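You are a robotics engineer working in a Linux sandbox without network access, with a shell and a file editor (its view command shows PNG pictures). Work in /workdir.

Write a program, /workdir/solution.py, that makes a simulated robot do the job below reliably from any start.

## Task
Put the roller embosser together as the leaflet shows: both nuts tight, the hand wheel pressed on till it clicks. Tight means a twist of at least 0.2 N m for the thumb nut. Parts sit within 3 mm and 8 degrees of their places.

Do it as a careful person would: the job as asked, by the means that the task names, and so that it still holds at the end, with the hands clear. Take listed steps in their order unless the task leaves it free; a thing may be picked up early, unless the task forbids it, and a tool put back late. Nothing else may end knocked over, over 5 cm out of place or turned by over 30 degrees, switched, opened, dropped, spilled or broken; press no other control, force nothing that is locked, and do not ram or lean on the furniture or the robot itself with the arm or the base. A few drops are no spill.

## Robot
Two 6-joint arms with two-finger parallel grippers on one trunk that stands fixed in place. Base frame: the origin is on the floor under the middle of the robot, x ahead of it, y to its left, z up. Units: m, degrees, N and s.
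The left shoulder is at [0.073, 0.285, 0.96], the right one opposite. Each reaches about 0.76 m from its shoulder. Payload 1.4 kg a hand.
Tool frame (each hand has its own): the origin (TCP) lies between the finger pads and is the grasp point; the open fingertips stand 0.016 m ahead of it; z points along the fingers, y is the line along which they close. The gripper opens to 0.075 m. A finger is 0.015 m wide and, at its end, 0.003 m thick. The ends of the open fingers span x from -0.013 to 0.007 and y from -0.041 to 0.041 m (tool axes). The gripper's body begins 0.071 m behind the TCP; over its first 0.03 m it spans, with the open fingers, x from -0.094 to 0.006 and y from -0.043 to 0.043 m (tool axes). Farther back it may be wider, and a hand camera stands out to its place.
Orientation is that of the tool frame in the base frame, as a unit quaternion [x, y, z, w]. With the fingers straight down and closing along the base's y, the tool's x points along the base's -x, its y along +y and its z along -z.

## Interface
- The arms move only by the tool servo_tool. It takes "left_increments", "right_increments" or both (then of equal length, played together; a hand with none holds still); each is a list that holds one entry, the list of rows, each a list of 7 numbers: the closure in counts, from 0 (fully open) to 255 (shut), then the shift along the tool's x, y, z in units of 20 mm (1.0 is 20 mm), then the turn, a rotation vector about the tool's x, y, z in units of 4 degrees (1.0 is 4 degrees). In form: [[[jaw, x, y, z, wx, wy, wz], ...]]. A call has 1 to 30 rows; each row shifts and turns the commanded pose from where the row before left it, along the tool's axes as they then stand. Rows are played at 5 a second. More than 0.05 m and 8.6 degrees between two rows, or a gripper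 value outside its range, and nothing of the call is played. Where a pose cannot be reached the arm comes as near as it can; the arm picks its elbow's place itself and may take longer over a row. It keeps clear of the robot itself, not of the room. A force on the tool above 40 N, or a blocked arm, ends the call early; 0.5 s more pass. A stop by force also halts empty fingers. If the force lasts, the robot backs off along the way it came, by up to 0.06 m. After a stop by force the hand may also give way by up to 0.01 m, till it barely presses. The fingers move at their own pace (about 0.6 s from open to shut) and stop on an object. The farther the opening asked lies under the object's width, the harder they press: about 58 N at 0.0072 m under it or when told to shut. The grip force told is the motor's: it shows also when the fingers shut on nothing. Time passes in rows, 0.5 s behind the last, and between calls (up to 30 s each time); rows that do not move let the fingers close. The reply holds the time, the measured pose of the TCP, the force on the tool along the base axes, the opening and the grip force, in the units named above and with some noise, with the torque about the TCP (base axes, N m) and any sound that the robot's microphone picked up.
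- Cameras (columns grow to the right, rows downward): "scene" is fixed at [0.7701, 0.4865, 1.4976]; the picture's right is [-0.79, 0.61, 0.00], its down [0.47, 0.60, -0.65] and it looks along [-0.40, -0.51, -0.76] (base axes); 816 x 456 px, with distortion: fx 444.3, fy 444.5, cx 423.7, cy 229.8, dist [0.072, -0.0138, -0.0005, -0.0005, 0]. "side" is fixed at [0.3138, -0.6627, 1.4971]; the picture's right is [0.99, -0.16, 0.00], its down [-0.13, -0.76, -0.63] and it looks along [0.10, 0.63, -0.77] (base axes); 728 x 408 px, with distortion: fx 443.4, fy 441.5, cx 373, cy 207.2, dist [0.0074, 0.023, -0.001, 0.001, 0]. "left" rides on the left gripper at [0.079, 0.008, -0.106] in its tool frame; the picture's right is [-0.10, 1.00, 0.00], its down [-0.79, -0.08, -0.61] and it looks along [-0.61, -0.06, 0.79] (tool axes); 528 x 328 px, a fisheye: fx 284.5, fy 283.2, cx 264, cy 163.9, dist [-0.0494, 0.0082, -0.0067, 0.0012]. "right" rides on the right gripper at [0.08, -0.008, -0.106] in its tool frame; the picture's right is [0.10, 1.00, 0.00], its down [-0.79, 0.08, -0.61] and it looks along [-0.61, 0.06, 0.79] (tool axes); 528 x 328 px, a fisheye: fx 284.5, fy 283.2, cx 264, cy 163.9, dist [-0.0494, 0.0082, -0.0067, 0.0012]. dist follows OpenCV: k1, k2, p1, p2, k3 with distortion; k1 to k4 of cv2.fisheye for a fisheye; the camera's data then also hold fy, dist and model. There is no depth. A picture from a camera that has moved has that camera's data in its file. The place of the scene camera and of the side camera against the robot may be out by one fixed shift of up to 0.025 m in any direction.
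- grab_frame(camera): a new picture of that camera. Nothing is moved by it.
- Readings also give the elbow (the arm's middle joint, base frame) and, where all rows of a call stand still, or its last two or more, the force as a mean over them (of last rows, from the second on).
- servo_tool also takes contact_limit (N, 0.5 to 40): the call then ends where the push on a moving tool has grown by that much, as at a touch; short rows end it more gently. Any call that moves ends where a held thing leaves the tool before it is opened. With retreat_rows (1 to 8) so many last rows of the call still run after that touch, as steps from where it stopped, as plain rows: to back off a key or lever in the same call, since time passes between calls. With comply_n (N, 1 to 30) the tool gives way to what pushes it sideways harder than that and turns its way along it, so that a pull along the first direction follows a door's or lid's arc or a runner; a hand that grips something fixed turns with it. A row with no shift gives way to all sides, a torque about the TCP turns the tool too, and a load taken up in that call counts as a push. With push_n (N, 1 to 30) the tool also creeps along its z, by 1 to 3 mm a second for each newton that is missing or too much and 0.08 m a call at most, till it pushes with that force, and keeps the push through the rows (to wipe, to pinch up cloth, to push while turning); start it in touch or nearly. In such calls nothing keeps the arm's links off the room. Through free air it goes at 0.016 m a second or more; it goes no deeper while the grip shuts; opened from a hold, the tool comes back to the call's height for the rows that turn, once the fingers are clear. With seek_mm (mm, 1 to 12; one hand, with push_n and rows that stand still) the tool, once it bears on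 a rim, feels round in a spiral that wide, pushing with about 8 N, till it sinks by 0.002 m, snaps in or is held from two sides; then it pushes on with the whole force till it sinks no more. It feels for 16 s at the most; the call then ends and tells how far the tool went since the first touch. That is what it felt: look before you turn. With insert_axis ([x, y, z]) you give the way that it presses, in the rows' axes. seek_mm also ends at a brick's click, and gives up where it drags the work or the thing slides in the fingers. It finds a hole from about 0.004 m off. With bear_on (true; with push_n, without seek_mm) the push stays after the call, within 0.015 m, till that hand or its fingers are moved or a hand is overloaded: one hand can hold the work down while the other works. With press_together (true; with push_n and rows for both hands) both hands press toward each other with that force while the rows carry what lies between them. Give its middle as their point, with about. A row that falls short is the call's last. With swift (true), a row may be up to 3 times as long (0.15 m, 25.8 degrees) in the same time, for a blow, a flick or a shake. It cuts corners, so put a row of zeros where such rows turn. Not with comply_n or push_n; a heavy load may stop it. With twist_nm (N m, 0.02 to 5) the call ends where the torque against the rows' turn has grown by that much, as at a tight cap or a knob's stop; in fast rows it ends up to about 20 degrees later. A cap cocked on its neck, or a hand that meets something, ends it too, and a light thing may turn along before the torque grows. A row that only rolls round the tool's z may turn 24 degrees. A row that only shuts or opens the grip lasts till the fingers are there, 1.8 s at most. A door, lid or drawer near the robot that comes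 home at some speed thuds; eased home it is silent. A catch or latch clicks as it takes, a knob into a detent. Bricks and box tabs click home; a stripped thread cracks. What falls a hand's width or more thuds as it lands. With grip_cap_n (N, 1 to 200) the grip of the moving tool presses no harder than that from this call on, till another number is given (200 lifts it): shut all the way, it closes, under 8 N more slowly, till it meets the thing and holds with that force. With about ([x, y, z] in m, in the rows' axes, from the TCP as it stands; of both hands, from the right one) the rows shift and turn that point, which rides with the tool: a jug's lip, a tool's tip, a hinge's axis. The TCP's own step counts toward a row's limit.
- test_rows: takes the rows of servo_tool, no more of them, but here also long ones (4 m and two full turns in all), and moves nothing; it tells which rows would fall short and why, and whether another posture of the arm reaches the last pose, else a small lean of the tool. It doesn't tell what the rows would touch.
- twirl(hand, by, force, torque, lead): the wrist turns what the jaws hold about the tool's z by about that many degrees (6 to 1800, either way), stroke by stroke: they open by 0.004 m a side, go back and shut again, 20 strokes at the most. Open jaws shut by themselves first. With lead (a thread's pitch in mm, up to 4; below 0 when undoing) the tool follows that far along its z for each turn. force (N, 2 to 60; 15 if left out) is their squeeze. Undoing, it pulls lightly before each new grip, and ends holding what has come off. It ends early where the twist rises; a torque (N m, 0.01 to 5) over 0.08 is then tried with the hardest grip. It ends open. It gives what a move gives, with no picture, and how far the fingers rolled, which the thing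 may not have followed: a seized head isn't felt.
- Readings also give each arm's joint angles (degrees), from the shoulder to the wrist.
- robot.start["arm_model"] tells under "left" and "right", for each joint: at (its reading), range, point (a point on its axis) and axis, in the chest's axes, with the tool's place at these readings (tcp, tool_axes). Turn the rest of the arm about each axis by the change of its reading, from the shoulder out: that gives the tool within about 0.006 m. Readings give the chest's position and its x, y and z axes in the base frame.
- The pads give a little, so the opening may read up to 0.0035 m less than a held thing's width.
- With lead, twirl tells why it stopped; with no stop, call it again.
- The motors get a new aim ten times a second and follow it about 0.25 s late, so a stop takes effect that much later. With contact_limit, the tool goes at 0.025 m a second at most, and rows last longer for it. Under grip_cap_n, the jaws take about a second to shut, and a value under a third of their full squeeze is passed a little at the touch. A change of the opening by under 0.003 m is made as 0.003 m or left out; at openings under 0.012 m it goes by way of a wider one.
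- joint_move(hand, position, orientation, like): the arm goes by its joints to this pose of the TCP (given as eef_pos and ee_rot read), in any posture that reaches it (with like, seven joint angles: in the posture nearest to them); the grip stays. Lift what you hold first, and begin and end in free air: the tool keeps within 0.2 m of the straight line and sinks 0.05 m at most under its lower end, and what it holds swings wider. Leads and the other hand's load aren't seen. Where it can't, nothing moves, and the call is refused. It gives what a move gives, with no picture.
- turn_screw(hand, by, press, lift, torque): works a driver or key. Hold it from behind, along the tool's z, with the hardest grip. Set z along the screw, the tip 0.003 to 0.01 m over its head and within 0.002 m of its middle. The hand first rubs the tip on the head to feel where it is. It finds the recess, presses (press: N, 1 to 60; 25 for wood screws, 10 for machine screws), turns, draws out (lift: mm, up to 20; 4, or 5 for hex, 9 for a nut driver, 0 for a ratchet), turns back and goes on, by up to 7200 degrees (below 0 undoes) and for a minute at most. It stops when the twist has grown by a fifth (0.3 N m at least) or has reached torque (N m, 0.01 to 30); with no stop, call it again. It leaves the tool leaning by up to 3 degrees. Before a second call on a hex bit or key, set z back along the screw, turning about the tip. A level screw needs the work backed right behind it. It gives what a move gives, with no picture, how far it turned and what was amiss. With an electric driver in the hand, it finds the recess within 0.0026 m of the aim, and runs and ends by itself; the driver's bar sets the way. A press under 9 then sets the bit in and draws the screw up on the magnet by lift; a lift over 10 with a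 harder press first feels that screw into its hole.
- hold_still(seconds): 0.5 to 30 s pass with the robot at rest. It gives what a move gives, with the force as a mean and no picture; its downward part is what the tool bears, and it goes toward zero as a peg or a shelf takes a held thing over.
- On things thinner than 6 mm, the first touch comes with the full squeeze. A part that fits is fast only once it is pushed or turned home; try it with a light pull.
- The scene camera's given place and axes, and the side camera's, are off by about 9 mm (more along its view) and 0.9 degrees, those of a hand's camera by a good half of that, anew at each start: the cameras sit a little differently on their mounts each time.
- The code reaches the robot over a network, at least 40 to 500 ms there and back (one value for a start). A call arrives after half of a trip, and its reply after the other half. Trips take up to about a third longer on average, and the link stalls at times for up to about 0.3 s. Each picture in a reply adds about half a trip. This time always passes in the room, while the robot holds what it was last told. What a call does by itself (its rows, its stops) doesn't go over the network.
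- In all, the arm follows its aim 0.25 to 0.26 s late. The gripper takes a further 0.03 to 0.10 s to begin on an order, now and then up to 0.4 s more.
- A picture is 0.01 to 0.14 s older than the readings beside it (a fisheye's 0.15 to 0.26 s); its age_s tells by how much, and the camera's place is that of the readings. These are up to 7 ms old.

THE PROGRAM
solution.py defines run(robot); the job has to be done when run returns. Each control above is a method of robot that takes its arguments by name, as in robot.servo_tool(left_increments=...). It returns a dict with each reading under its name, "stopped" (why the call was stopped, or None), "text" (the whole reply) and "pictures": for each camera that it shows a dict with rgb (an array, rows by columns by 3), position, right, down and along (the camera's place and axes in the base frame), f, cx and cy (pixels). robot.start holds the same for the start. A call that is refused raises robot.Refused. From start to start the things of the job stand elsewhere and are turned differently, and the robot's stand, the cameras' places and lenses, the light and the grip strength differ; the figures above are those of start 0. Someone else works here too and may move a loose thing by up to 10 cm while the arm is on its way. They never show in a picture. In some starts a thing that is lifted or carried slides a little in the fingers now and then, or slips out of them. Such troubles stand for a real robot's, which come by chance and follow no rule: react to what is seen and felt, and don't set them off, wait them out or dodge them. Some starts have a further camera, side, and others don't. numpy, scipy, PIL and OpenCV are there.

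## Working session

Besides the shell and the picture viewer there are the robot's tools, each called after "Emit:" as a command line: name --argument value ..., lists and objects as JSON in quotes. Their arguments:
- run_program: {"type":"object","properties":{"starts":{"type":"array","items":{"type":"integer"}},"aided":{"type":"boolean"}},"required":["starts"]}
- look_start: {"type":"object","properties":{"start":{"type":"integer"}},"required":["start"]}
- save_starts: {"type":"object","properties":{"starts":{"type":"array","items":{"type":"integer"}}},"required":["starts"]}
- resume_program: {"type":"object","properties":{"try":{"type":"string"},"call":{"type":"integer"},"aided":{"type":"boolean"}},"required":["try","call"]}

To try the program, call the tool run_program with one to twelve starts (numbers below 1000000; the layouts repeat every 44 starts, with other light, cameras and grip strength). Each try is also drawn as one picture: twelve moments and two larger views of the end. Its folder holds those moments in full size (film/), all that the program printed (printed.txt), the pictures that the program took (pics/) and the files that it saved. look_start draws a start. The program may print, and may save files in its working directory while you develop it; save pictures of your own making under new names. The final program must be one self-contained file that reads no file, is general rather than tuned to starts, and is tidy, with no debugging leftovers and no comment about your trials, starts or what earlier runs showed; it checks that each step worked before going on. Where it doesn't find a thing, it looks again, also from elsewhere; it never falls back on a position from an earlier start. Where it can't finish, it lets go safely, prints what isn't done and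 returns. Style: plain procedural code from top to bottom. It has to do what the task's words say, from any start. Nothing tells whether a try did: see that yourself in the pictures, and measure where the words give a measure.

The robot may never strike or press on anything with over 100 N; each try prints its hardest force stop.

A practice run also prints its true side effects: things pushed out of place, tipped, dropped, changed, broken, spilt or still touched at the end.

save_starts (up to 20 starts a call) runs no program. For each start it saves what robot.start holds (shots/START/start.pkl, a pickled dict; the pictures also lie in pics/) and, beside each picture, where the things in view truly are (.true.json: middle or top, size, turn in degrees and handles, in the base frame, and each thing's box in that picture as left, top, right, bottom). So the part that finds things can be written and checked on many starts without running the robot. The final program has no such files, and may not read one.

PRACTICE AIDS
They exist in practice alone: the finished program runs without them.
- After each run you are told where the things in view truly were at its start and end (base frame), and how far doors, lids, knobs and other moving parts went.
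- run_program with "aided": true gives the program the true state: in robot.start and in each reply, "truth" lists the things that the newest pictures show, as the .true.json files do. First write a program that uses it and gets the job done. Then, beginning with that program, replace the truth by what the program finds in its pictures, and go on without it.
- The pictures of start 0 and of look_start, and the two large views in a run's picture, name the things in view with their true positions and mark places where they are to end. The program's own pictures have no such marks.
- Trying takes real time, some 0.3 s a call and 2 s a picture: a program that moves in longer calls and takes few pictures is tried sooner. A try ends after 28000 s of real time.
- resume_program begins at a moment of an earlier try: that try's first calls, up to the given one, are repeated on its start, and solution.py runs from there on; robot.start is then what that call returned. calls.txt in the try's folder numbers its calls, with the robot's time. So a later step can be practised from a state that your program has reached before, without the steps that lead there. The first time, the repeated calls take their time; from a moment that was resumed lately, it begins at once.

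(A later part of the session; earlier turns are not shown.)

```bash
cd /workdir && cat src/k_plan.py
```

```text
# ---------------------------------------------------------------- planning how to take a part and where to put it

def seat(kind, name, y, z, x=0.0, turned=np.eye(4)):
    return {"kind": kind, "name": name, "pose": shift(x * MM, y * MM, z * MM) @ turned}


def pair(kind, name, z, turned=np.eye(4)):
    return [seat(kind, name, AXIS_Y, z, x, turned) for x in (-SLOT_X, SLOT_X)]


# The parts' places in the frame, in the leaflet's order.
SEATS = (pair("half", "lower half bearing", SILL + 7) + [seat("rubber", "rubber roller", AXIS_Y, SILL + 14)]
         + pair("double", "double bearing", SILL + 29) + [seat("flower", "flower roller", AXIS_Y, SILL + 44)]
         + pair("half", "upper half bearing", SILL + 51, turn(X, 180)) + pair("pad", "spring pad", SILL + 64)
         + [seat("bridge", "top bridge", AXIS_Y, POST_TOP + 3)]
         + [seat("nut", "thumb nut", AXIS_Y + s * STUD_Y, POST_TOP + 11, s * SLOT_X) for s in (-1, 1)]
         + [seat("feed", "feed plate", FEED_Y, FEED_TOP + 5.5), seat("wheel", "hand wheel", AXIS_Y, SILL + 14, 104)])
SLIDERS = ("half", "double", "pad")
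SMALL = SLIDERS + ("nut",)
HALF_TURNS = [np.eye(4), turn(Z, 180)]
ALL_HALF_TURNS = HALF_TURNS + [turn(X, 180), turn(Y, 180)]
ROLLS = [turn(X, angle) for angle in range(0, 360, 10)]
# The turns after which a part is the same as before.
SYMMETRIES = {"half": HALF_TURNS, "double": ALL_HALF_TURNS, "pad": ALL_HALF_TURNS, "bridge": HALF_TURNS, "feed": HALF_TURNS,
              "rubber": ROLLS, "flower": ROLLS, "wheel": ROLLS,
              "nut": [turn(Z, angle) @ turn(X, over) for angle in range(0, 360, 15) for over in (0, 180)]}


def patch(*boxes):
    """Points a millimetre apart on flat boxes."""
    return np.vstack([np.stack(np.meshgrid(*[spaced(*sorted(span), 1) for span in np.reshape(box, (3, 2))]), -1).reshape(-1, 3) for box in boxes])


def pinches(axis, width, lobes, anchors, depths, least, angles=range(0, 360, 10), extra=0.0):
    """Grasps across an axis, with an anchor so far before the TCP, whose fingers cover the least area (mm2) of each lobe."""
    closing, first, found = np.eye(3)[axis], Z if axis < 2 else X, []
    for angle in angles:
        along = -spin(np.radians(angle) * closing) @ first
        for sign in (1, -1):
            axes = np.transpose([np.cross(sign * closing, along), sign * closing, along])
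            for anchor in anchors:
                for aside, depth in [(aside, depth) for aside in (0, -4) for depth in depths]:
                    tcp = anchor - axes @ (aside, 0, depth)
                    x, _, z = np.transpose((np.vstack(lobes) - tcp) @ axes)
                    covered = (z < 14.5) & (x < 5.5) & (x > np.interp(-z, -FINGER[:, 0], FINGER[:, 1]) + 1)
                    area = min(part.sum() for part in np.split(covered, len(lobes)))
                    if area >= least:
                        cost = extra + 12 * np.sqrt(least / area) + 0.3 * abs(aside) + 0.08 * np.linalg.norm(anchor)
                        found.append((pose(axes, tcp * MM), width * MM, cost, axis))
    return found


def slider_grasps(height, upper, lower):
    top, middle = height / 2, [np.zeros(3)]
    face = patch((0, 0, -5.5, 5.5, lower - top, top - upper), *[(0, 0, t * 5.5, t * 16, -top, top) for t in (-1, 1)])
    depths = (5, 9, 12, 15, 19) if height > 20 else (5, 8, 10, 11.5, 13, 14.5)
    return (pinches(0, 19, [face], middle, depths, 40)
            + pinches(1, 32, [patch((s * 6.5, s * 9.5, 0, 0, -top, top)) for s in (-1, 1)], middle, depths, 5, extra=8)
            + [grasp for s in (-1, 1) for grasp in pinches(1, 32, [patch((s * 6.5, s * 9.5, 0, 0, -top, top))], [s * 8 * X], (6, 10), 22, extra=30)]
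            + pinches(2, height, [patch((-9.5, 9.5, t * 5.5, t * 11, 0, 0)) for t in (-1, 1)], middle, (5, 8, 10), 8, extra=5))


def make_grasps(kind):
    """The grasps of a kind of part: poses of the tool in its frame, widths, costs and closing axes."""
    from_above, middle = range(-50, 51, 10), [np.zeros(3)]
    if kind in SLIDERS:
        found = slider_grasps(*{"half": (14, 5, 0), "double": (30, 5, 5), "pad": (12, 0, 0)}[kind])
    elif kind in ROLLERS:
        found = pinches(1, 30, [patch((-49, 49, 0, 0, -1.5, 1.5))], np.outer((0, -15, 15, -28, 28), X), (5, 8), 30, from_above)
    elif kind == "bridge":
        found = pinches(1, 24, [patch((-66, 66, 0, 0, -3, 3))], np.outer((0, -25, 25, -50, 50), X), (9, 11, 12.5, 14), 10, from_above)
        found += pinches(0, 24, [patch((80, 80, 13, 30, -3, 3))], [np.array([80, 22.5, 0])], (11, 12.5, 14), 15, from_above, 30)
        found += pinches(0, 24, [patch((80, 80, -13, -30, -3, 3))], [np.array([80, -22.5, 0])], (11, 12.5, 14), 15, from_above, 30)
    elif kind == "feed":
        found = pinches(1, 44, [patch((-66, 66, 0, 0, -5.5, -1.5))], np.outer((0, -20, 20), X) - 3.5 * Z, (8, 10, 12), 25, from_above)
        found += pinches(0, 3, [patch((48.5, 48.5, -22, 22, -1.5, 5.5))], np.outer((-12, 12), Y) + (48.5, 0, 2), (11, 12.5, 14), 20, from_above)
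    elif kind == "nut":
        found = pinches(1, 26, [patch((-1.5, 1.5, 0, 0, -5, 5))], middle, (9, 11, 12, 13.5), 12, range(-90, 91, 10))
        found += pinches(2, 10, [patch((-9, 9, -9, 9, 0, 0))], middle, (10, 14), 40, [90], 5)
    else:
        found = pinches(1, 48, [patch((-7, 7, 0, 0, -1.5, 1.5))], middle, (5,), 25, from_above)
        found += pinches(0, 14, [patch((0, 0, -17, 17, -17, 17))], middle, (10, 18), 60, [0], 5)
    return dict(zip(("poses", "widths", "costs", "axes"), map(np.array, zip(*found))))


def rise_past(pieces, points, direction, margin):
    """How far the points have to move in a direction to be past the convex pieces, grown by the margin, for good."""
    planes, starts = np.vstack(pieces), np.cumsum([0] + [len(piece) for piece in pieces[:-1]])
    slope = planes[:, :3] @ direction
    slope[np.abs(slope) < 1e-6] = 1e-6
    where = (margin - planes[:, 3:] - planes[:, :3] @ points.T) / slope[:, None]
    leave = np.minimum.reduceat(np.where(slope[:, None] > 0, where, np.inf), starts)
    enter = np.maximum.reduceat(np.where(slope[:, None] < 0, where, -np.inf), starts)
    return leave[enter < leave].max(initial=-1.0)


def needed_rise(tool, opening, things, direction, margin):
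    """How far the gripper has to be drawn back in a direction to be clear of the things from there on."""
    gripper, rises = gripper_shape(opening), [-1.0]
    for thing in things:
        local = inverse(thing["pose"]) @ tool
        points, corners, way = apply(local, gripper["points"]), thing["shape"]["corners"], direction @ thing["pose"][:3, :3]
        low, high = corners.min(0) - 0.03, corners.max(0) + 0.03
        near = ((points > low) & (points < high)).all(1)
        if near.any():
            rises.append(rise_past(thing["shape"]["pieces"], points[near], way, margin))
            if thing["kind"] not in ("ground", "leaflet", "stand"):
                edges = apply(inverse(local), thing["shape"]["points"][::2])
                rises.append(rise_past(gripper["pieces"], edges[np.abs(edges[:, 1]) < 0.07], -direction @ tool[:3, :3], margin))
    return max(rises)


# The gripper's outermost points: those of a finger, which move with it, and those of the body and the camera.
FINGER_POINTS = np.array([(6, 0, 16), (-4.7, 0, 16), (6, 2.6, 16), (-4.7, 2.6, 16), (-13.2, 2, 8), (-12, 8, -12), (-45, 7, -26), (-94, 10, -42)]) * MM
BODY_POINTS = np.array([(x, y, z) for x, half_width, z in ((-96, 48, -56), (8, 48, -56), (98, 22, -92)) for y in (-half_width, 0, half_width)]) * MM
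LEAST_GAP = {"bridge": 0.2 * MM, "nut": 0.8 * MM}
# How far a part may be left to fall or slide into its place, and onto the mat.
MOST_DROP, MOST_DROP_ON_MAT = {"half": 18 * MM, "double": 12 * MM, "pad": 6 * MM, "rubber": 3 * MM, "flower": 3 * MM}, 5 * MM
REGRASP_COST = 45
HOVER = 0.04
# Turns of the tool against a grasp (degrees). A part squares itself in closing fingers, and falls flat where it is let go tipped.
SQUARE = [(0, 0, 0)]
ASKEW = [(a, 0, b) for a in (0, 12, -12, 24, -24) for b in (0, 12, -12, 24, -24)]
TIPPED = [(0, a, 0) for a in (0, 12, -12, 24, -24)]


def outer_points(tools, openings):
    """For each tool pose and opening, the gripper's outermost points."""
    finger = FINGER_POINTS + np.multiply.outer(openings, Y / 2)[:, None]
    points = np.hstack([finger, finger * (1, -1, 1), np.tile(BODY_POINTS, (len(tools), 1, 1))])
    return points @ tools[:, :3, :3].transpose(0, 2, 1) + tools[:, None, :3, 3]


def touching(points, things):
    """Which sets of points have one inside one of the things."""
    found = np.zeros(len(points), bool)
    if len(points):
        low, high = points.min((0, 1)), points.max((0, 1))
        for thing in things:
            corners = apply(thing["pose"], thing["shape"]["corners"])
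            if (corners.min(0) < high).all() and (corners.max(0) > low).all():
                near = ((points > corners.min(0)) & (points < corners.max(0))).all(2) & ~found[:, None]
                found[np.nonzero(near)[0][distance_to(thing["shape"]["pieces"], apply(inverse(thing["pose"]), points[near])) < 0]] = True
    return found


def reach_costs(cell, tools):
    """For each arm and tool pose, a cost that grows with the tilt and near the joints' ends; infinite beyond them."""
    costs = []
    for arm in cell["arms"]:
        room = joint_room(arm, tools)
        close = np.maximum(0.15 - np.hypot(*(tools[:, :2, 3] - arm["shoulder"][:2]).T), 0)
        roll = np.abs(np.degrees(joints_at(arm, tools)[:, 4:])) @ (0.05, 0.03)
        costs.append(np.where(room > 0, 0.2 * np.maximum(9 - room, 0) ** 2 + 1000 * close + roll, np.inf))
    return np.array(costs) + 0.005 * np.degrees(np.arccos(np.clip(-tools[:, 2, 2], -1, 1))) ** 2


def obstacles(cell, thing):
    return [other for other in cell["things"] + [cell["rests"], cell["leaflet"]] if other is not thing]


def station(cell, thing, where, role, skews=SQUARE):
    """A pose where a part is taken, laid down or seated, with the costs of that by arm, variant (symmetry and skew) and grasp."""
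    kind = thing["kind"]
    if kind not in cell["grasps"]:
        cell["grasps"][kind] = make_grasps(kind)
    grasps, symmetries = cell["grasps"][kind], np.array(SYMMETRIES[kind] * len(skews))
    skews = np.repeat(skews, len(SYMMETRIES[kind]), axis=0)
    turns = np.array([nudged(np.eye(4), np.r_[0, 0, 0, np.radians(skew)], 0.01 * Z) for skew in skews])
    poses, sizes = where @ symmetries, np.linalg.norm(skews, axis=1)
    usable = np.einsum("vi,gij,vj->vg", poses[:, 2, :3], grasps["poses"][:, :3, :3], turns[:, :3, 2]) < -0.55
    if role == "seat":
        usable &= grasps["axes"] == (0 if kind in SLIDERS + ("feed",) else 1)
    variant, grasp = np.nonzero(usable)
    tools = poses[variant] @ grasps["poses"][grasp] @ turns[variant]
    drops = {"take": 0 * sizes, "lay": MOST_DROP_ON_MAT + 0.2 * MM * sizes, "seat": 0 * sizes + MOST_DROP.get(kind, 0)}[role]
    points = outer_points(tools, grasps["widths"][grasp] + 5 * MM) + drops[variant, None, None] * Z
    free = ~touching(points, [cell["ground"], STAND] + obstacles(cell, thing))
    costs = np.full((2,) + usable.shape, np.inf, np.float32)
    costs[:, variant[free], grasp[free]] = reach_costs(cell, tools[free]) + grasps["costs"][grasp[free]] / 2 + sizes[variant[free]]
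    return {"role": role, "poses": poses, "symmetries": symmetries, "turns": turns, "sizes": sizes, "drops": drops,
            "costs": costs, "best": costs.min(1), "checked": {}}


def check_grasp(cell, thing, place, variant, grasp):
    """Raises the cost of a grasp at a station by what stands in its way, and notes how it is done. Returns the rise in cost."""
    kind, grasps, others = thing["kind"], cell["grasps"][thing["kind"]], obstacles(cell, thing)
    tool, width = place["poses"][variant] @ grasps["poses"][grasp] @ place["turns"][variant], grasps["widths"][grasp]
    held, rise, extra = tool @ inverse(grasps["poses"][grasp]), 0.0, np.inf
    way = cell["frame"]["pose"][:3, 0] if (kind, place["role"]) == ("wheel", "seat") else Z
    if place["role"] == "take":
        for side, margin, cost in ((7, 3, 0), (4.5, 2, 6), (3, 0.8, 20)):
            opening = min(width + (2 * side + 0.45 * place["sizes"][variant]) * MM, 0.074)
            if (needed_rise(tool, opening, [cell["ground"]], Z, LEAST_GAP.get(kind, 1.2 * MM)) <= 0
                    and needed_rise(tool, opening, others, -tool[:3, 2], margin * MM) <= 0):
                eye = apply(tool, cell["arms"][0]["mount"][:3, 3] * (1, 0, 1) - HOVER * Z)
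                extra = cost + 40 * blocked(STAND["shape"]["pieces"], thing["pose"][None, :3, 3] - 0.015 * X, eye)[0]
                break
    else:
        opening = width + (5 if place["role"] == "seat" else 12) * MM
        rise = max(needed_rise(tool, opening, others + [cell["ground"]], way, 1.5 * MM), needed_rise(tool, width, others, way, 1.5 * MM), 0)
        if place["role"] == "lay":
            rise = max(rise, cell["mat"]["pose"][2, 3] - apply(held, thing["shape"]["corners"])[:, 2].min())
        if rise <= place["drops"][variant]:
            extra = 700 * rise
    if extra < np.inf and needed_rise(shift(*0.03 * way[:2]) @ tool, opening, [STAND], Z, 0.012) > 0:
        extra = np.inf
    place["checked"][variant, grasp] = {"opening": opening, "rise": rise, "held": held, "pose": place["poses"][variant],
                                        "symmetry": place["symmetries"][variant], "skew": place["turns"][variant]}
    place["costs"][:, variant, grasp] += extra
    place["best"][:, grasp] = place["costs"][:, :, grasp].min(1)
    return extra


def cheapest_way(start, stages, goal):
    """The cheapest series of moves from the start by way of up to two stages: its cost, and for each move its ends, arm and grasp."""
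    arriving, onward = [goal["best"]], []
    if stages:
        laying, taking = [np.array([stage[end]["best"] for stage in stages]) for end in (0, 1)]
        for _ in range(2):
            onward.append((taking + arriving[-1]).min((1, 2)) + REGRASP_COST)
            arriving.append((laying + onward[-1][:, None, None]).min(0))
    totals = [(start["best"] + table).min() for table in arriving]
    moves, here = [], start
    for level in range(int(np.argmin(totals)), -1, -1):
        arm, grasp = np.unravel_index((here["best"] + arriving[level]).argmin(), here["best"].shape)
        there, following = stages[np.argmin(laying[:, arm, grasp] + onward[level - 1])] if level else (goal, None)
        moves.append((here, there, arm, grasp))
        here = following
    return min(totals), moves


def first_move(cell, thing, start, stages, goal, bound=np.inf):
    """The first move on the cheapest way all of whose grasps are free of obstacles, or None if that costs more than the bound."""
    for _ in range(1500):
        cost, moves = cheapest_way(start, stages, goal)
        if cost >= bound:
            break
        ends = [(place, place["costs"][arm, :, grasp].argmin(), grasp) for here, there, arm, grasp in moves for place in (here, there)]
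        if not any(end[1:] not in end[0]["checked"] and check_grasp(cell, thing, *end) > 2 for end in ends):
            (_, there, arm, grasp), grasps = moves[0], cell["grasps"][thing["kind"]]
            taking, release = [place["checked"][variant, grasp] for place, variant, _ in ends[:2]]
            return {"cost": cost, "moves": len(moves), "thing": thing, "arm": cell["arms"][arm], "final": there["role"] == "seat", "release": release,
                    "grasp": grasps["poses"][grasp], "width": grasps["widths"][grasp], **{key: taking[key] for key in ("opening", "symmetry", "skew")}}
    return None


def room_on_mat(cell, things):
    """For each spot of the grid, how far it is from the things; tall things count as nearer."""
    room = np.full(GRID.shape[:2], np.inf)
    for thing in things:
        points = apply(inverse(cell["mat"]["pose"]) @ thing["pose"], thing["shape"]["skin"])
        for height in (-1, 0.02, 0.04, 0.08):
            free = np.ones(GRID.shape[:2], np.uint8)
            free[grid_places(points[points[:, 2] > height])] = 0
            room = np.minimum(room, 4 * MM * cv2.distanceTransform(free, cv2.DIST_L2, 5) - 0.6 * max(height, 0))
    return room


def grid_places(points):
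    """The rows and columns of the grid's spots nearest to points given on the mat."""
    places = ((points[..., :2] - GRID[0, 0, :2]) / (4 * MM)).round().astype(int)
    return tuple(np.moveaxis(np.clip(places, 0, np.array(GRID.shape[:2]) - 1), -1, 0))


def resting_places(cell, thing, avoid=()):
    """Poses in which the part can lie on the mat: for each way of lying and each arm, one that it reaches well and that has room round it."""
    kind, mat, found = thing["kind"], cell["mat"]["pose"], []
    room = room_on_mat(cell, cell["things"] + [cell["rests"]] + list(avoid))
    spots = GRID[::3, ::3][(np.abs(GRID[::3, ::3, :2]) < (MAT_HALF - 30) * MM).all(2)]
    distances = [np.abs(np.linalg.norm((apply(mat, spots) - arm["shoulder"])[:, :2], axis=1) - 0.31) for arm in cell["arms"]]
    for lie in [lie for lie, _ in LIES[kind] if lie is UPRIGHT or kind == "half" and lie is not ON_END]:
        for yaw in range(0, 360 if kind == "wheel" or lie is ON_SIDE else 180, 20):
            outline_points = spots[:, None] + apply(turn(Z, yaw) @ lie, thing["shape"]["points"][::12])
            crowding = 4 * np.maximum(0.03 - room[grid_places(outline_points)].min(1), 0)
            crowding += 2 * np.maximum(np.abs(outline_points[..., :2]) - MAT_HALF * MM, 0).max((1, 2))
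            for distance in distances:
                best = np.argmin(distance + crowding + (crowding > 0.1))
                found.append(resting(cell, kind, mat @ shift(*spots[best]) @ turn(Z, yaw) @ lie))
    return found


def plan_move(cell, things, where):
    """The next move of whichever of the parts is most easily brought to a pose in the frame, or None."""
    kind, best = things[0]["kind"], None
    goal = station(cell, things[0], where, "seat")
    for taking, laying, good_enough in ((SQUARE, None, 55), (ASKEW, None, 70), (ASKEW, SQUARE, 130), (ASKEW, TIPPED, np.inf)):
        places = resting_places(cell, things[0]) if laying and kind not in ROLLERS else []
        stages = [(station(cell, things[0], place, "lay", laying if kind in SMALL else SQUARE), station(cell, things[0], place, "take")) for place in places]
        for thing in things:
            start = station(cell, thing, thing["pose"], "take", taking if kind in SMALL + ("bridge",) else SQUARE)
            best = first_move(cell, thing, start, stages, goal, best["cost"] if best else np.inf) or best
        if best and best["cost"] < good_enough:
            break
    return best


def plan_aside(cell, thing, avoid):
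    """A move of a part to a free spot that is clear of the things to be avoided, or None."""
    start, best = station(cell, thing, thing["pose"], "take", ASKEW), None
    for place in resting_places(cell, thing, avoid):
        best = first_move(cell, thing, start, [], station(cell, thing, place, "lay", TIPPED), best["cost"] if best else np.inf) or best
    return best
```

```bash
cd /workdir && cat src/l_handle.py src/m_frame.py
```

```text
# ---------------------------------------------------------------- taking a part and setting it down

def advance(cell, arm, tool, speed=0.08, share=1.0, **options):
    """Moves the command by what lies between the tool and a pose, so that the arm's present lag is made up for."""
    step = share * gap(arm["read"], reading_for(arm, tool))
    return play(cell, [(arm, line(arm["aim"], nudged(arm["aim"], step), speed))], **options)


def settle_at(cell, arm, tool, tolerance=0.8 * MM, tries=3):
    for _ in range(tries):
        distance, angle = apart(tool_now(arm), tool)
        if distance > tolerance or angle > 0.8:
            advance(cell, arm, tool, share=0.85)


def refit(cell, view, thing):
    """Fits a loose part to a close view. Returns whether it is still about there."""
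    kind, guesses = thing["kind"], []
    for look_alike in [np.eye(4)] + [turn(X, 180)] * (kind == "half"):
        guess = make_thing(kind, thing["pose"] @ look_alike, spread_of((3.5 * MM, 3.5 * MM, 1.5 * MM), (1.5, 1.5, 6 if kind in SLIDERS else 1.5)))
        others = [other for other in cell["things"] if other is not thing]
        search_thing([view], guess, others)
        settle(cell, [view], guess, others, (4, 3, 2))
        guesses.append(guess)
    if (thing["unsure"] or max(guess["support"] for guess in guesses) < LEAST_SUPPORT[kind] + 0.12) and SHAPES[kind]["radius"] < 0.04:
        study_colours(cell, view, thing)
        turns = [pose(cell["mat"]["pose"][:3, :3]) @ one for one in orientations(kind)]
        guesses += filter(None, [fit_at(cell, [view], [evidence(view, kind)], kind, thing["pose"][:3, 3], turns, others, 0.014)])
    best = max(guesses, key=merit)
    if kind == "half":
        best["pose"] = with_groove(view, best["pose"], thing["pose"])
    thing["pose"], thing["support"], thing["unsure"] = best["pose"], best["support"], False
    return best["support"] > LEAST_SUPPORT[kind] and best["seen"] > 60


def grasp_pose(plan):
    """The planned grasp on the part as it is now known."""
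    return plan["thing"]["pose"] @ plan["symmetry"] @ plan["grasp"] @ plan["skew"]


def hover_over(cell, plan):
    """Brings the open fingers over the part and looks at it. Returns whether it is there."""
    arm = plan["arm"]
    park(cell, other_arm(cell, arm))
    arm["asked"] = max(plan["opening"], 0.04)
    travel(cell, arm, grasp_pose(plan) @ shift(z=-HOVER))
    view = take_view(cell, arm)
    align(cell, view, plan["thing"])
    return refit(cell, view, plan["thing"])


def take(cell, plan):
    """Closes the fingers on the part and lifts it. Returns whether it is in the hand."""
    arm, thing, tool = plan["arm"], plan["thing"], grasp_pose(plan)
    arm["asked"] = plan["opening"]
    advance(cell, arm, tool @ shift(z=-0.018))
    settle_at(cell, arm, tool @ shift(z=-0.018), 1.2 * MM, 2)
    advance(cell, arm, tool)
    settle_at(cell, arm, tool, 1.2 * MM, 1)
    set_opening(cell, arm, 0.0)
    holds = abs(arm["opening"] - plan["width"] + MM) < 3 * MM
    if holds:
        in_hand = inverse(tool_now(arm)) @ thing["pose"] @ plan["symmetry"]
        arm["held"], arm["in hand"] = thing, squared_up(in_hand, inverse(plan["grasp"]))
        arm["as taken"] = arm["in hand"]
    else:
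        set_opening(cell, arm, plan["opening"])
    advance(cell, arm, shift(z=0.03) @ tool_now(arm))
    return holds and still_held(arm, plan)


def squared_up(in_hand, planned):
    """The pose in the hand that the closing fingers leave: as planned, but for what can slide between flat pads."""
    return nudged(planned, gap(planned, in_hand) * (1, 0, 1, 0, 1, 0))


def still_held(arm, plan):
    if abs(arm["opening"] - plan["width"] + MM) > 3 * MM:
        arm["held"] = None
    return arm["held"] is not None


def let_go(cell, arm, opening, away):
    """Opens the fingers, draws the hand back so far, and raises it clear of everything."""
    set_opening(cell, arm, opening)
    arm["held"] = None
    back = shift(*away) @ tool_now(arm)
    way = [reading_for(arm, tool) for tool in (back, shift(z=needed_lift(cell, arm, back)) @ back)]
    way = [nudged(arm["aim"], gap(arm["read"], reading)) for reading in way]
    play(cell, [(arm, line(arm["aim"], way[0], 0.06) + line(way[0], way[1], 0.12))])


def move_frame(cell, where):
    """Notes a new pose of the frame, with all that is in it."""
    for thing in cell["things"]:
        if thing["seat"]:
            thing["pose"] = where @ thing["seat"]["pose"]
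    cell["frame"]["pose"] = where


def fit_held(cell, view):
    """Fits the pose in the hand of what the hand holds."""
    arm = view["arm"]
    held, tool = arm["held"], tool_now(arm)
    held["pose"], held["spread"] = tool @ arm["in hand"], spread_of((1.5 * MM, 0.6 * MM, 1.2 * MM), (1.2, 4, 1.2), tool[:3, :3])
    held["expected"] = tool @ arm["as taken"]
    search_thing([view], held, cell["things"])
    adjust([view], [held], (4, 3, 3, 2, 2), cell["things"])
    del held["expected"]
    arm["in hand"] = inverse(tool) @ held["pose"]


def set_down(cell, plan):
    """Lays the held part on the mat."""
    arm, thing, release = plan["arm"], plan["thing"], plan["release"]
    end = shift(z=release["rise"]) @ release["held"]
    travel(cell, arm, shift(z=0.02) @ end @ inverse(arm["in hand"]))
    if still_held(arm, plan):
        view = take_view(cell, arm)
        align(cell, view, thing)
        fit_held(cell, view)
        settle_at(cell, arm, shift(z=0.008) @ end @ inverse(arm["in hand"]), 1.5 * MM)
        advance(cell, arm, shift(z=-2.5 * MM) @ end @ inverse(arm["in hand"]), 0.03)
        let_go(cell, arm, release["opening"], -0.025 * tool_now(arm)[:3, 2])
        thing["pose"], thing["unsure"] = release["pose"], apart(release["pose"], release["held"])[1] > 5


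def look_for(cell, thing):
    """Forgets where a part was and looks for it, beginning there."""
    cell["things"] = [other for other in cell["things"] if other is not thing]
    search(cell, thing["kind"], thing["pose"][:3, 3] * (1, 1, 0) + cell["mat"]["pose"][2, 3] * Z)


def pick_up(cell, plan):
    """Looks at the part, and takes it if it lies as planned. Returns whether it is in the hand."""
    thing, before = plan["thing"], plan["thing"]["pose"]
    if not hover_over(cell, plan):
        look_for(cell, thing)
        return False
    distance, angle = apart(before, thing["pose"])
    return distance < 0.008 and angle < 10 and take(cell, plan)


def lay_aside(cell, thing, avoid):
    """Moves a part to a free spot that is clear of the things to be avoided."""
    for _ in range(4):
        plan = any(other is thing for other in cell["things"]) and plan_aside(cell, thing, avoid)
        if plan and pick_up(cell, plan):
            set_down(cell, plan)
            return


def look_at_frame(cell, arm, doubt=1.0):
    """Takes a view and fits the frame, the hand's place and the pose of what it holds. Returns the view."""
    view = take_view(cell, arm)
    frame = make_thing("frame", cell["frame"]["pose"], spread_of((2.5 * MM * doubt, 2.5 * MM * doubt, 0.01 * MM), (0.01, 0.01, doubt)))
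    others = [thing for thing in cell["things"] if thing is not cell["frame"]]
    view["camera"] = tool_now(arm) @ arm["mount"]
    search_camera(view, [frame], others, spread_of(2 * MM * doubt, 0.6 * doubt))
    adjust([view], [frame], (4, 3, 3, 2, 2), others, CAMERA_SPREAD)
    move_frame(cell, frame["pose"])
    cell["frame"]["support"] = frame["support"]
    arm["beyond"] = gap(true_tool(arm, arm["read"]), view["camera"] @ inverse(arm["mount"]))
    if arm["held"]:
        fit_held(cell, view)
    return view


# ---------------------------------------------------------------- sliding the frame to where both hands reach it

WORK_SPOT, WORK_YAW = np.array([0.375, 0.0]), 122
BASE_HALF = np.array([94, 62.5]) * MM
# With its aim this far above the grasp, the soft arm bears a good half of the frame's weight.
EASING = 0.024


def working_place(cell):
    """The pose for the frame: near the robot, with room to turn there, and with its back to the right arm."""
    on_mat = GRID[::2, ::2].reshape(-1, 3)
    spots = apply(cell["mat"]["pose"], on_mat[(np.abs(on_mat[:, 0] + 0.03) < 0.071) & (np.abs(on_mat[:, 1]) < 0.13)])
    costs = (np.linalg.norm(spots[:, :2] - WORK_SPOT, axis=1) / 0.1) ** 2 + 100 * np.maximum(WORK_SPOT[0] - spots[:, 0], 0)
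    for thing in cell["things"] + [cell["rests"]]:
        if thing is not cell["frame"]:
            points = apply(thing["pose"], thing["shape"]["points"][::6])
            room = np.linalg.norm(spots[:, None, :2] - points[:, :2], axis=2).min(1) - np.linalg.norm(BASE_HALF)
            costs += np.minimum((np.maximum(0.05 - room, 0) / 0.025) ** 4, 0.7 if thing["kind"] in SMALL else np.inf)
    return shift(*spots[costs.argmin()]) @ turn(Z, WORK_YAW)


def frame_path(start, end):
    """Poses of the frame while it first slides and then turns."""
    step = gap(start, end) * (1, 1, 0, 0, 0, 1)
    slides, turns = int(np.linalg.norm(step[:3]) / 0.009), int(np.degrees(abs(step[5])) / 4.5)
    shares = [(k / slides, 0) for k in range(slides)] + [(1, k / turns) for k in range(turns)] + [(1, 1)]
    return np.array([nudged(start, step * np.repeat(share, 3)) for share in shares])


def in_the_way(thing, path):
    points = apply(thing["pose"], thing["shape"]["points"][::6])
    gaps = [np.linalg.norm(np.maximum(np.abs(apply(inverse(one), points)[:, :2]) - BASE_HALF, 0), axis=1).min() for one in path]
    return min(gaps) < min(0.02, gaps[0] - 0.003) or gaps[-1] < 0.025


def post_grasps():
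    """Grasps on the frame's tall posts, with their widths, whose open fingers are clear of the frame."""
    found, frame = [], [make_thing("frame", np.eye(4))]
    for x in (-SLOT_X, SLOT_X):
        for axis, width, y in ((0, 12, AXIS_Y - STUD_Y), (0, 12, AXIS_Y + STUD_Y), (1, 60, AXIS_Y)):
            for tilt in range(-40, 41, 10):
                for closing in np.outer((1, -1), np.eye(3)[axis]):
                    along = -spin(np.radians(tilt) * closing) @ Z
                    tool = pose(np.transpose([np.cross(closing, along), closing, along]), np.array([x, y, 74]) * MM) @ shift(4 * MM)
                    opening = min((width + 22) * MM, 0.075)
                    if outer_points(tool[None], [opening])[0, :, 2].min() > 0.052 and needed_rise(tool, opening, frame, -along, 4 * MM) <= 0:
                        found.append((tool, width * MM, opening))
    return found


def plan_drag(cell, path):
    """The arm and grasp that take the frame farthest along its path, and the part of the path that they manage."""
    grasps, choices = post_grasps(), []
    tools = path @ np.array([grasp for grasp, _, _ in grasps])[:, None]
    all_costs = reach_costs(cell, tools.reshape(-1, 4, 4)).reshape(2, len(grasps), -1)
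    for arm, arm_costs in zip(cell["arms"], all_costs):
        for grasp, costs in zip(grasps, arm_costs):
            count = np.argmax(np.r_[costs > 22, True])
            if count:
                choices.append((count - 0.1 * costs[:count].max() - 0.1 * costs[0], count, arm, grasp))
    best = None
    for mark, count, arm, (grasp, width, opening) in sorted(choices, key=lambda choice: -choice[0]):
        if best and mark <= best["mark"]:
            break
        free = next((k for k in range(0, count, 3) if needed_rise(path[k] @ grasp, opening, [STAND, cell["leaflet"]], Z, 0.022) > 0), count + 2) - 2
        if free > 1 and (not best or mark - count + free > best["mark"]):
            best = {"mark": mark - count + free, "path": path[:free], "thing": cell["frame"], "arm": arm, "grasp": grasp,
                    "width": width, "opening": opening, "symmetry": np.eye(4), "skew": np.eye(4)}
    return best


def drag(cell, plan):
    """Takes the frame by a post, lifts that end off the mat, slides it along the planned path and lets it go."""
    arm, frame = plan["arm"], cell["frame"]
    settle_at(cell, arm, grasp_pose(plan) @ shift(z=-HOVER), 2 * MM, 1)
    advance(cell, arm, grasp_pose(plan))
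    set_opening(cell, arm, 0.0)
    if abs(arm["opening"] - plan["width"] + MM) < 4 * MM:
        in_hand, sag = inverse(tool_now(arm)) @ frame["pose"], gap(arm["read"], arm["aim"])
        tools = [one @ inverse(in_hand) for one in frame_path(frame["pose"], plan["path"][-1])]
        way = [shift(z=EASING) @ nudged(reading_for(arm, tool), sag) for tool in tools]
        moving = play(cell, [(arm, line(arm["aim"], way[0], 0.06) + way + way[-1:])])
        for _ in range(3):
            behind = gap(tool_now(arm) @ in_hand, plan["path"][-1]) * (1, 1, 0, 0, 0, 1)
            if moving and (np.linalg.norm(behind[:2]) > 8 * MM or abs(behind[5]) > np.radians(3)):
                pivot = (arm["aim"] @ in_hand)[:3, 3]
                moving = play(cell, [(arm, line(arm["aim"], nudged(arm["aim"], 0.8 * behind, pivot), 0.05))])
        rested = tool_now(arm) @ in_hand
        move_frame(cell, shift(*rested[:2, 3], frame["pose"][2, 3]) @ turn(Z, heading(rested[:3, 0])))
        play(cell, [(arm, line(arm["aim"], nudged(reading_for(arm, frame["pose"] @ inverse(in_hand)), sag), 0.04))])
    let_go(cell, arm, plan["opening"], -0.05 * tool_now(arm)[:3, 2])


def fit_frame(cell, view, doubt):
    """Fits the frame, which may be so far (m) from where it was. Returns whether the view bears it out."""
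    guess = make_thing("frame", cell["frame"]["pose"], spread_of((doubt, doubt, 0.01 * MM), (0.01, 0.01, 500 * doubt)))
    others = [thing for thing in cell["things"] if thing is not cell["frame"]]
    search_thing([view], guess, others)
    adjust([view], [guess], (5, 4, 3, 3, 2, 2), others)
    if guess["support"] > LEAST_SUPPORT["frame"]:
        move_frame(cell, guess["pose"])
    return guess["support"] > LEAST_SUPPORT["frame"]


def find_frame(cell):
    """Looks at the frame, and searches for it if it isn't there."""
    frame = cell["frame"]
    spot = apply(frame["pose"], 0.04 * Z)
    view = view_of(cell, best_viewer(cell, spot), spot, 0.25)
    align(cell, view, frame)
    if not fit_frame(cell, view, 0.008):
        built = [thing for thing in cell["things"] if thing is frame or thing["seat"]]
        cell["things"] = [thing for thing in cell["things"] if not (thing is frame or thing["seat"])]
        search(cell, "frame", frame["pose"][:3, 3])
        if missing(cell, "frame"):
            raise Trouble("the frame was not found")
        found = cell["things"].pop()
        cell["things"] += built
        move_frame(cell, found["pose"])


def bring_frame(cell):
    """Slides and turns the frame to its working place, first laying aside what is in its way."""
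    goal, frame = working_place(cell), cell["frame"]
    for _ in range(8):
        distance, angle = apart(frame["pose"], goal)
        if distance < 0.022 and angle < 10:
            return
        path = frame_path(frame["pose"], goal)
        ghosts = [make_thing("frame", one) for one in path[::-6]]
        for thing in [thing for thing in cell["things"] if thing["kind"] in SMALL and not thing["seat"] and in_the_way(thing, path)]:
            lay_aside(cell, thing, ghosts)
        plan = plan_drag(cell, path)
        if not plan:
            return
        arm = plan["arm"]
        park(cell, other_arm(cell, arm))
        arm["asked"] = plan["opening"]
        travel(cell, arm, grasp_pose(plan) @ shift(z=-0.06))
        before = frame["pose"]
        look_at_frame(cell, arm)
        if frame["support"] > LEAST_SUPPORT["frame"]:
            drag(cell, plan)
        else:
            move_frame(cell, before)
        find_frame(cell)
```

```bash
cd /workdir && cat src/m_seat.py src/n_nuts.py src/o_wheel.py src/p_build.py
```

```text
# ---------------------------------------------------------------- putting parts into the frame

# How far a nut slides onto its stud before the thread takes it.
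NUT_LEAD_IN = 4 * MM


def guide_axes(kind):
    """Two directions across the way on which a part goes in, and the direction that it comes from, in the frame's axes."""
    return np.transpose([Y, Z, X]) if kind == "wheel" else np.eye(3)


def tool_for(cell, arm, place, rise, aside=(0, 0)):
    """The tool pose that has the held part so far off a place given in the frame's own axes."""
    return cell["frame"]["pose"] @ shift(*guide_axes(arm["held"]["kind"]) @ np.r_[aside, rise]) @ place @ inverse(arm["in hand"])


def offset_now(cell, arm, place):
    """From a place in the frame to the held part, along its guide axes."""
    return (apply(inverse(cell["frame"]["pose"]), arm["held"]["pose"][:3, 3]) - place[:3, 3]) @ guide_axes(arm["held"]["kind"])


def steer(cell, arm, place, shifts, speed=0.04):
    """Takes the command through these shifts along the held part's guide axes. Returns the part's offset after that."""
    axes = cell["frame"]["pose"][:3, :3] @ guide_axes(arm["held"]["kind"])
    aims = [arm["aim"]] + [shift(*axes @ one) @ arm["aim"] for one in shifts]
    if not play(cell, [(arm, [step for a, b in zip(aims, aims[1:]) for step in line(a, b, speed)])]):
        raise Trouble("the arm was stopped at the frame")
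    return offset_now(cell, arm, place)


def ring(radius):
    """Shifts that go once round and back to the middle."""
    return [radius * spin(angle * Z) @ X for angle in np.arange(7) * np.pi / 3] + [np.zeros(3)]


def enter(cell, arm, place, entry, aside):
    """Lowers the held part in small steps, keeping it in line, and feels round where it rests. Returns the rise that it gets to."""
    offsets = [offset_now(cell, arm, place)]
    while offsets[-1][2] > entry - 2 * MM and len(offsets) < 14:
        offsets.append(steer(cell, arm, place, [np.r_[0.6 * (aside - offsets[-1][:2]), -3.5 * MM]]))
        span = 2 if offsets[-1][2] < entry + 4 * MM else 4
        if len(offsets) > span and offsets[-1 - span][2] - offsets[-1][2] < 2 * MM:
            break
    for radius in (4 * MM, 6 * MM):
        if offsets[-1][2] > entry - 2 * MM:
            offsets.append(steer(cell, arm, place, ring(radius)))
    return offsets[-1][2]


def slide_down(cell, arm, place, goal, lean=0.0):
    """Slides the guided part down to a rise, leaning so far along the first guide axis. Returns the rise that it gets to."""
    level = rise = offset_now(cell, arm, place)[2]
    lowest, stalls = goal - (4 if goal > 1.5 * MM else 6) * MM, 0
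    while rise > goal + 1.5 * MM and stalls < (2 if rise < goal + 8 * MM else 4):
        step, before = np.array([lean, 0, max(level - 18 * MM, rise - 20 * MM, lowest) - level]), rise
        level, lean = level + step[2], 0.0
        rise = steer(cell, arm, place, [step + aside for aside in ring(stalls * 2.5 * MM)] if stalls else [step], 0.045)[2]
        stalls += before - rise < 1.5 * MM or level <= lowest
    return rise


def slip_past_collar(cell, arm, place, goal):
    """Seats a bearing over a roller. It may land on the collar: then it drags the roller inward and comes down again."""
    outward = np.sign(place[0, 3]) * X
    rise = slide_down(cell, arm, place, goal, 3 * MM * outward[0])
    for attempt in range(3):
        if rise > goal + 3.5 * MM or rise > 3.3 * MM and attempt == 0:
            dragging = [-4 * Z, -4 * Z - 13 * outward, 13 * Z - 4 * outward, 13 * Z + 2 * outward, np.zeros(3)]
            rise = steer(cell, arm, place, np.array(dragging) * MM)[2]
    return rise


def entry_rise(kind, place):
    """The rise over its place at which a part comes level with the top of the posts or pins, or with the end of the stub."""
    if kind == "wheel":
        return 14 * MM
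    top = {"bridge": STUD_TOP, "nut": STUD_TOP, "feed": FEED_PIN_TOP}.get(kind, POST_TOP) * MM
    return top - (place[2, 3] - COLLAR if kind in ROLLERS else apply(place, SHAPES[kind]["corners"])[:, 2].min())


def line_up(cell, arm, place, rise):
    """Brings the held part to rest over its place, looking again after each long correction."""
    for _ in range(3):
        look_at_frame(cell, arm)
        distance, angle = apart(tool_now(arm), tool_for(cell, arm, place, rise))
        settle_at(cell, arm, tool_for(cell, arm, place, rise), 1.2 * MM, 2)
        if distance < 0.015 and angle < 3:
            break


def find_way_in(cell, plan, place, entry):
    """Tries the held part at its place and at spots round it, till it is guided. Returns whether it is."""
    arm, rim = plan["arm"], entry
    for attempt in range(16):
        aside = 1.1 * MM * np.sqrt(attempt % 8) * spin(2.4 * attempt * Z)[:2, 0]
        if attempt:
            advance(cell, arm, tool_for(cell, arm, place, rim + 13 * MM, aside), 0.05)
        if not still_held(arm, plan):
            return False
        if attempt % 4 < 2:
            line_up(cell, arm, place, rim + 7 * MM)
        rise = enter(cell, arm, place, rim, aside)
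        if rise < rim - 2 * MM:
            return True
        rim = max(rim, min(rise, entry + 3 * MM))
    advance(cell, arm, tool_for(cell, arm, place, rim + 20 * MM), 0.05)
    return False


def put_in(cell, plan, seat_pose):
    """Puts the held part into its place and lets it go. Returns whether it did."""
    arm, kind = plan["arm"], plan["thing"]["kind"]
    place, goal = seat_pose @ plan["release"]["symmetry"], plan["release"]["rise"]
    entry = entry_rise(kind, place)
    travel(cell, arm, tool_for(cell, arm, place, entry + 15 * MM))
    if kind in ROLLERS and still_held(arm, plan):
        line_up(cell, arm, place, entry + 5 * MM)
        entry = COLLAR - 2 * MM
        advance(cell, arm, tool_for(cell, arm, place, entry + 14 * MM), 0.05)
    if not find_way_in(cell, plan, place, entry):
        return False
    if kind == "double" or kind == "half" and place[2, 3] > 0.05:
        slip_past_collar(cell, arm, place, goal)
    else:
        slide_down(cell, arm, place, {"nut": entry - NUT_LEAD_IN, "wheel": 2 * MM}.get(kind, goal))
    let_go(cell, arm, plan["release"]["opening"], 0.02 * Z)
    return True


def side_view(cell, arm, thing):
    """A slanting view of a part in the frame, from the side that shows most of its edges."""
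    choices = []
    for aside in (-60, -30, 0, 30, 60):
        tool, cost = viewpoint(cell, arm, thing["pose"][:3, 3], 0.17 + thing["shape"]["radius"], aside, 15)
        view = dict(cell["blank view"], arm=arm, camera=tool @ arm["mount"], opening=arm["opening"])
        shown = edges_of(view, thing, *visible_outline(view, thing, cell["things"]))["length"].sum()
        choices.append((np.log(shown + 1) - 0.01 * cost - 0.002 * apart(tool_now(arm), tool)[1], tool))
    travel(cell, arm, max(choices, key=lambda choice: choice[0])[1])
    return look_at_frame(cell, arm)


# ---------------------------------------------------------------- running the thumb nuts down

NUT_OPEN, NUT_HELD = 0.043, 0.0215


def longest_run(good):
    """Start and length of the longest row of true values."""
    edges = np.flatnonzero(np.diff(np.r_[0, good, 0]))
    starts, lengths = edges[::2], edges[1::2] - edges[::2]
    return (starts[lengths.argmax()], lengths.max()) if len(starts) else (0, 0)


def stroke_for(arm, middle):
    """Tool poses 5 degrees apart, clockwise, on the longest turn that the arm can give a nut whose middle is there."""
    best, headings = [], np.arange(0, -720, -5)
    for tilt in (0, 10, -10, 20, -20, 30, -30):
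        leaning = turn(Y, tilt) @ pose(DOWN) @ shift(0.08 * MM * tilt, 0, -14.5 * MM)
        grasp = shift(z=-2.5 * MM - apply(leaning, FINGER_POINTS[:5])[:, 2].min()) @ leaning
        tools = np.array([shift(*middle) @ turn(Z, angle) @ grasp for angle in headings])
        start, length = longest_run(joint_room(arm, tools) > 4)
        if min(length, 37) > len(best) + 4:
            best = list(tools[start + max(length - 37, 0) // 2:][:min(length, 37)])
    return best


def twist_lag(arm):
    """By how many degrees the hand trails a clockwise command; the wrist gives a degree for about 0.115 N m."""
    return np.degrees(gap(arm["aim"], arm["read"])[5])


def tighten(cell, arm):
    """Turns the nut on with the hardest grip till it takes about 0.35 N m. Returns whether it did."""
    set_opening(cell, arm, 0.0)
    for _ in range(10):
        aim = nudged(arm["aim"], np.r_[np.zeros(5), np.radians(twist_lag(arm) - 7)], apply(arm["aim"], 0.012 * Z))
        if not play(cell, [(arm, [aim] * 2)]) or arm["opening"] < 0.018 or twist_lag(arm) < 1.2:
            return False
        if twist_lag(arm) > 3.6:
            return True
    return False


def screw_down(cell, nut):
    """Runs a nut down its stud, quickly for the first five turns, and tightens it. Returns whether it is tight."""
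    middle = (cell["frame"]["pose"] @ nut["seat"]["pose"])[:3, 3]
    arm, tools = max(((arm, stroke_for(arm, middle)) for arm in cell["arms"]),
                     key=lambda choice: len(choice[1]) - 20 * np.linalg.norm(middle - choice[0]["shoulder"]))
    if len(tools) < 9:
        raise Trouble("a thumb nut is out of reach")
    park(cell, other_arm(cell, arm))
    arm["asked"] = NUT_OPEN
    travel(cell, arm, shift(z=0.018) @ tools[0])
    look_at_frame(cell, arm)
    tools = [shift(*((cell["frame"]["pose"] @ nut["seat"]["pose"])[:3, 3] - middle)) @ tool for tool in tools]
    stroke, tight = [reading_for(arm, tool) for tool in tools], False
    play(cell, [(arm, line(arm["aim"], stroke[0], 0.05))])
    while nut["turned"] < 9 * 360 and not tight:
        nut["turned"] += 5 * (len(stroke) - 1)
        arm["asked"] = NUT_HELD
        free = play(cell, [(arm, [arm["aim"]] + stroke[::-4 if nut["turned"] < 5.6 * 360 else -2][::-1])], swift=True, twist_nm=0.15)
        if arm["opening"] < 0.018:
            break
        if free:
            strain = gap(arm["aim"], arm["read"])[:2]
            stroke = [shift(*0.5 * strain * k / len(stroke)) @ reading for k, reading in enumerate(stroke)]
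        if not free or twist_lag(arm) > 2:
            tight = tighten(cell, arm)
        if not tight:
            arm["asked"] = NUT_OPEN
            here = np.argmin([apart(arm["aim"], reading)[1] for reading in stroke])
            play(cell, [(arm, [arm["aim"]] * 2 + stroke[:here + 1:4][::-1])], swift=True)
    let_go(cell, arm, NUT_OPEN, 0.02 * Z)
    return tight


# ---------------------------------------------------------------- pressing the hand wheel home

CLAMP_OPEN, CLAMP_HOME = 0.058, 0.0352


def clamp_poses():
    """Tool poses in the frame that have one fingertip behind the post and the other on the face of the hand wheel."""
    found = []
    for tilt, y, z in ((30, 31, 42), (40, 29, 42), (20, 37, 36)):
        along = -spin(np.radians(-tilt) * X) @ Z
        found.append(pose(np.transpose([np.cross(-X, along), -X, along]), np.array([93, y, z]) * MM - 0.016 * along))
    return np.array(found)


def press_wheel(cell):
    """Squeezes the hand wheel onto its stub, against the post. Returns whether it clicked home."""
    costs = reach_costs(cell, cell["frame"]["pose"] @ clamp_poses()) + (0, 4, 8)
    if not np.isfinite(costs.min()):
        raise Trouble("the hand wheel can't be reached for pressing")
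    side, choice = np.unravel_index(costs.argmin(), costs.shape)
    arm, clamp = cell["arms"][side], clamp_poses()[choice]
    park(cell, other_arm(cell, arm))
    arm["asked"] = CLAMP_OPEN
    travel(cell, arm, cell["frame"]["pose"] @ clamp @ shift(z=-0.07))
    look_at_frame(cell, arm)
    tool = cell["frame"]["pose"] @ clamp
    settle_at(cell, arm, tool @ shift(z=-0.035))
    advance(cell, arm, tool, 0.04)
    settle_at(cell, arm, tool, 1.2 * MM, 2)
    set_opening(cell, arm, 0.0)
    clicked = any(word in cell["reply"]["text"] for word in ("snap", "click")) or 0.031 < arm["opening"] < CLAMP_HOME
    let_go(cell, arm, CLAMP_OPEN, -0.06 * tool_now(arm)[:3, 2])
    return clicked


# ---------------------------------------------------------------- the assembly, step by step

def loose(cell, kind):
    return [thing for thing in cell["things"] if thing["kind"] == kind and not thing["seat"]]


def fetch(cell, place):
    """Takes a part for this place in hand, setting it down and taking it anew where that is needed. Returns the plan of the last move."""
    kind = place["kind"]
    for _ in range(12):
        if not loose(cell, kind):
            search(cell, kind)
        if not loose(cell, kind):
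            raise Trouble("no " + place["name"] + " was found")
        plan = plan_move(cell, loose(cell, kind), cell["frame"]["pose"] @ place["pose"])
        if not plan:
            raise Trouble("the " + place["name"] + " can't be taken where it lies")
        if pick_up(cell, plan):
            if plan["final"]:
                return plan
            set_down(cell, plan)
    raise Trouble("the " + place["name"] + " could not be taken")


def fit_part(cell, place):
    """Brings a part to its place in the frame and makes it fast there."""
    plan = fetch(cell, place)
    thing = plan["thing"]
    if not put_in(cell, plan, place["pose"]):
        raise Trouble("the " + place["name"] + " did not go in")
    thing["seat"], thing["pose"] = place, cell["frame"]["pose"] @ place["pose"]
    side_view(cell, plan["arm"], thing)
    thing["turned"] = 0
    if place["kind"] == "nut" and not screw_down(cell, thing):
        raise Trouble("a thumb nut did not get tight")
    if place["kind"] == "wheel" and not any(press_wheel(cell) for _ in range(3)):
        raise Trouble("the hand wheel did not click home")


def run(robot):
    cell, done = make_cell(robot), 0
    try:
        survey(cell)
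        bring_frame(cell)
        for place in SEATS:
            fit_part(cell, place)
            done += 1
    except Trouble as trouble:
        print("Stopped:", trouble)
        print("Not done:", ", ".join(place["name"] for place in SEATS[done:]))
    for arm in cell["arms"]:
        park(cell, arm)
```

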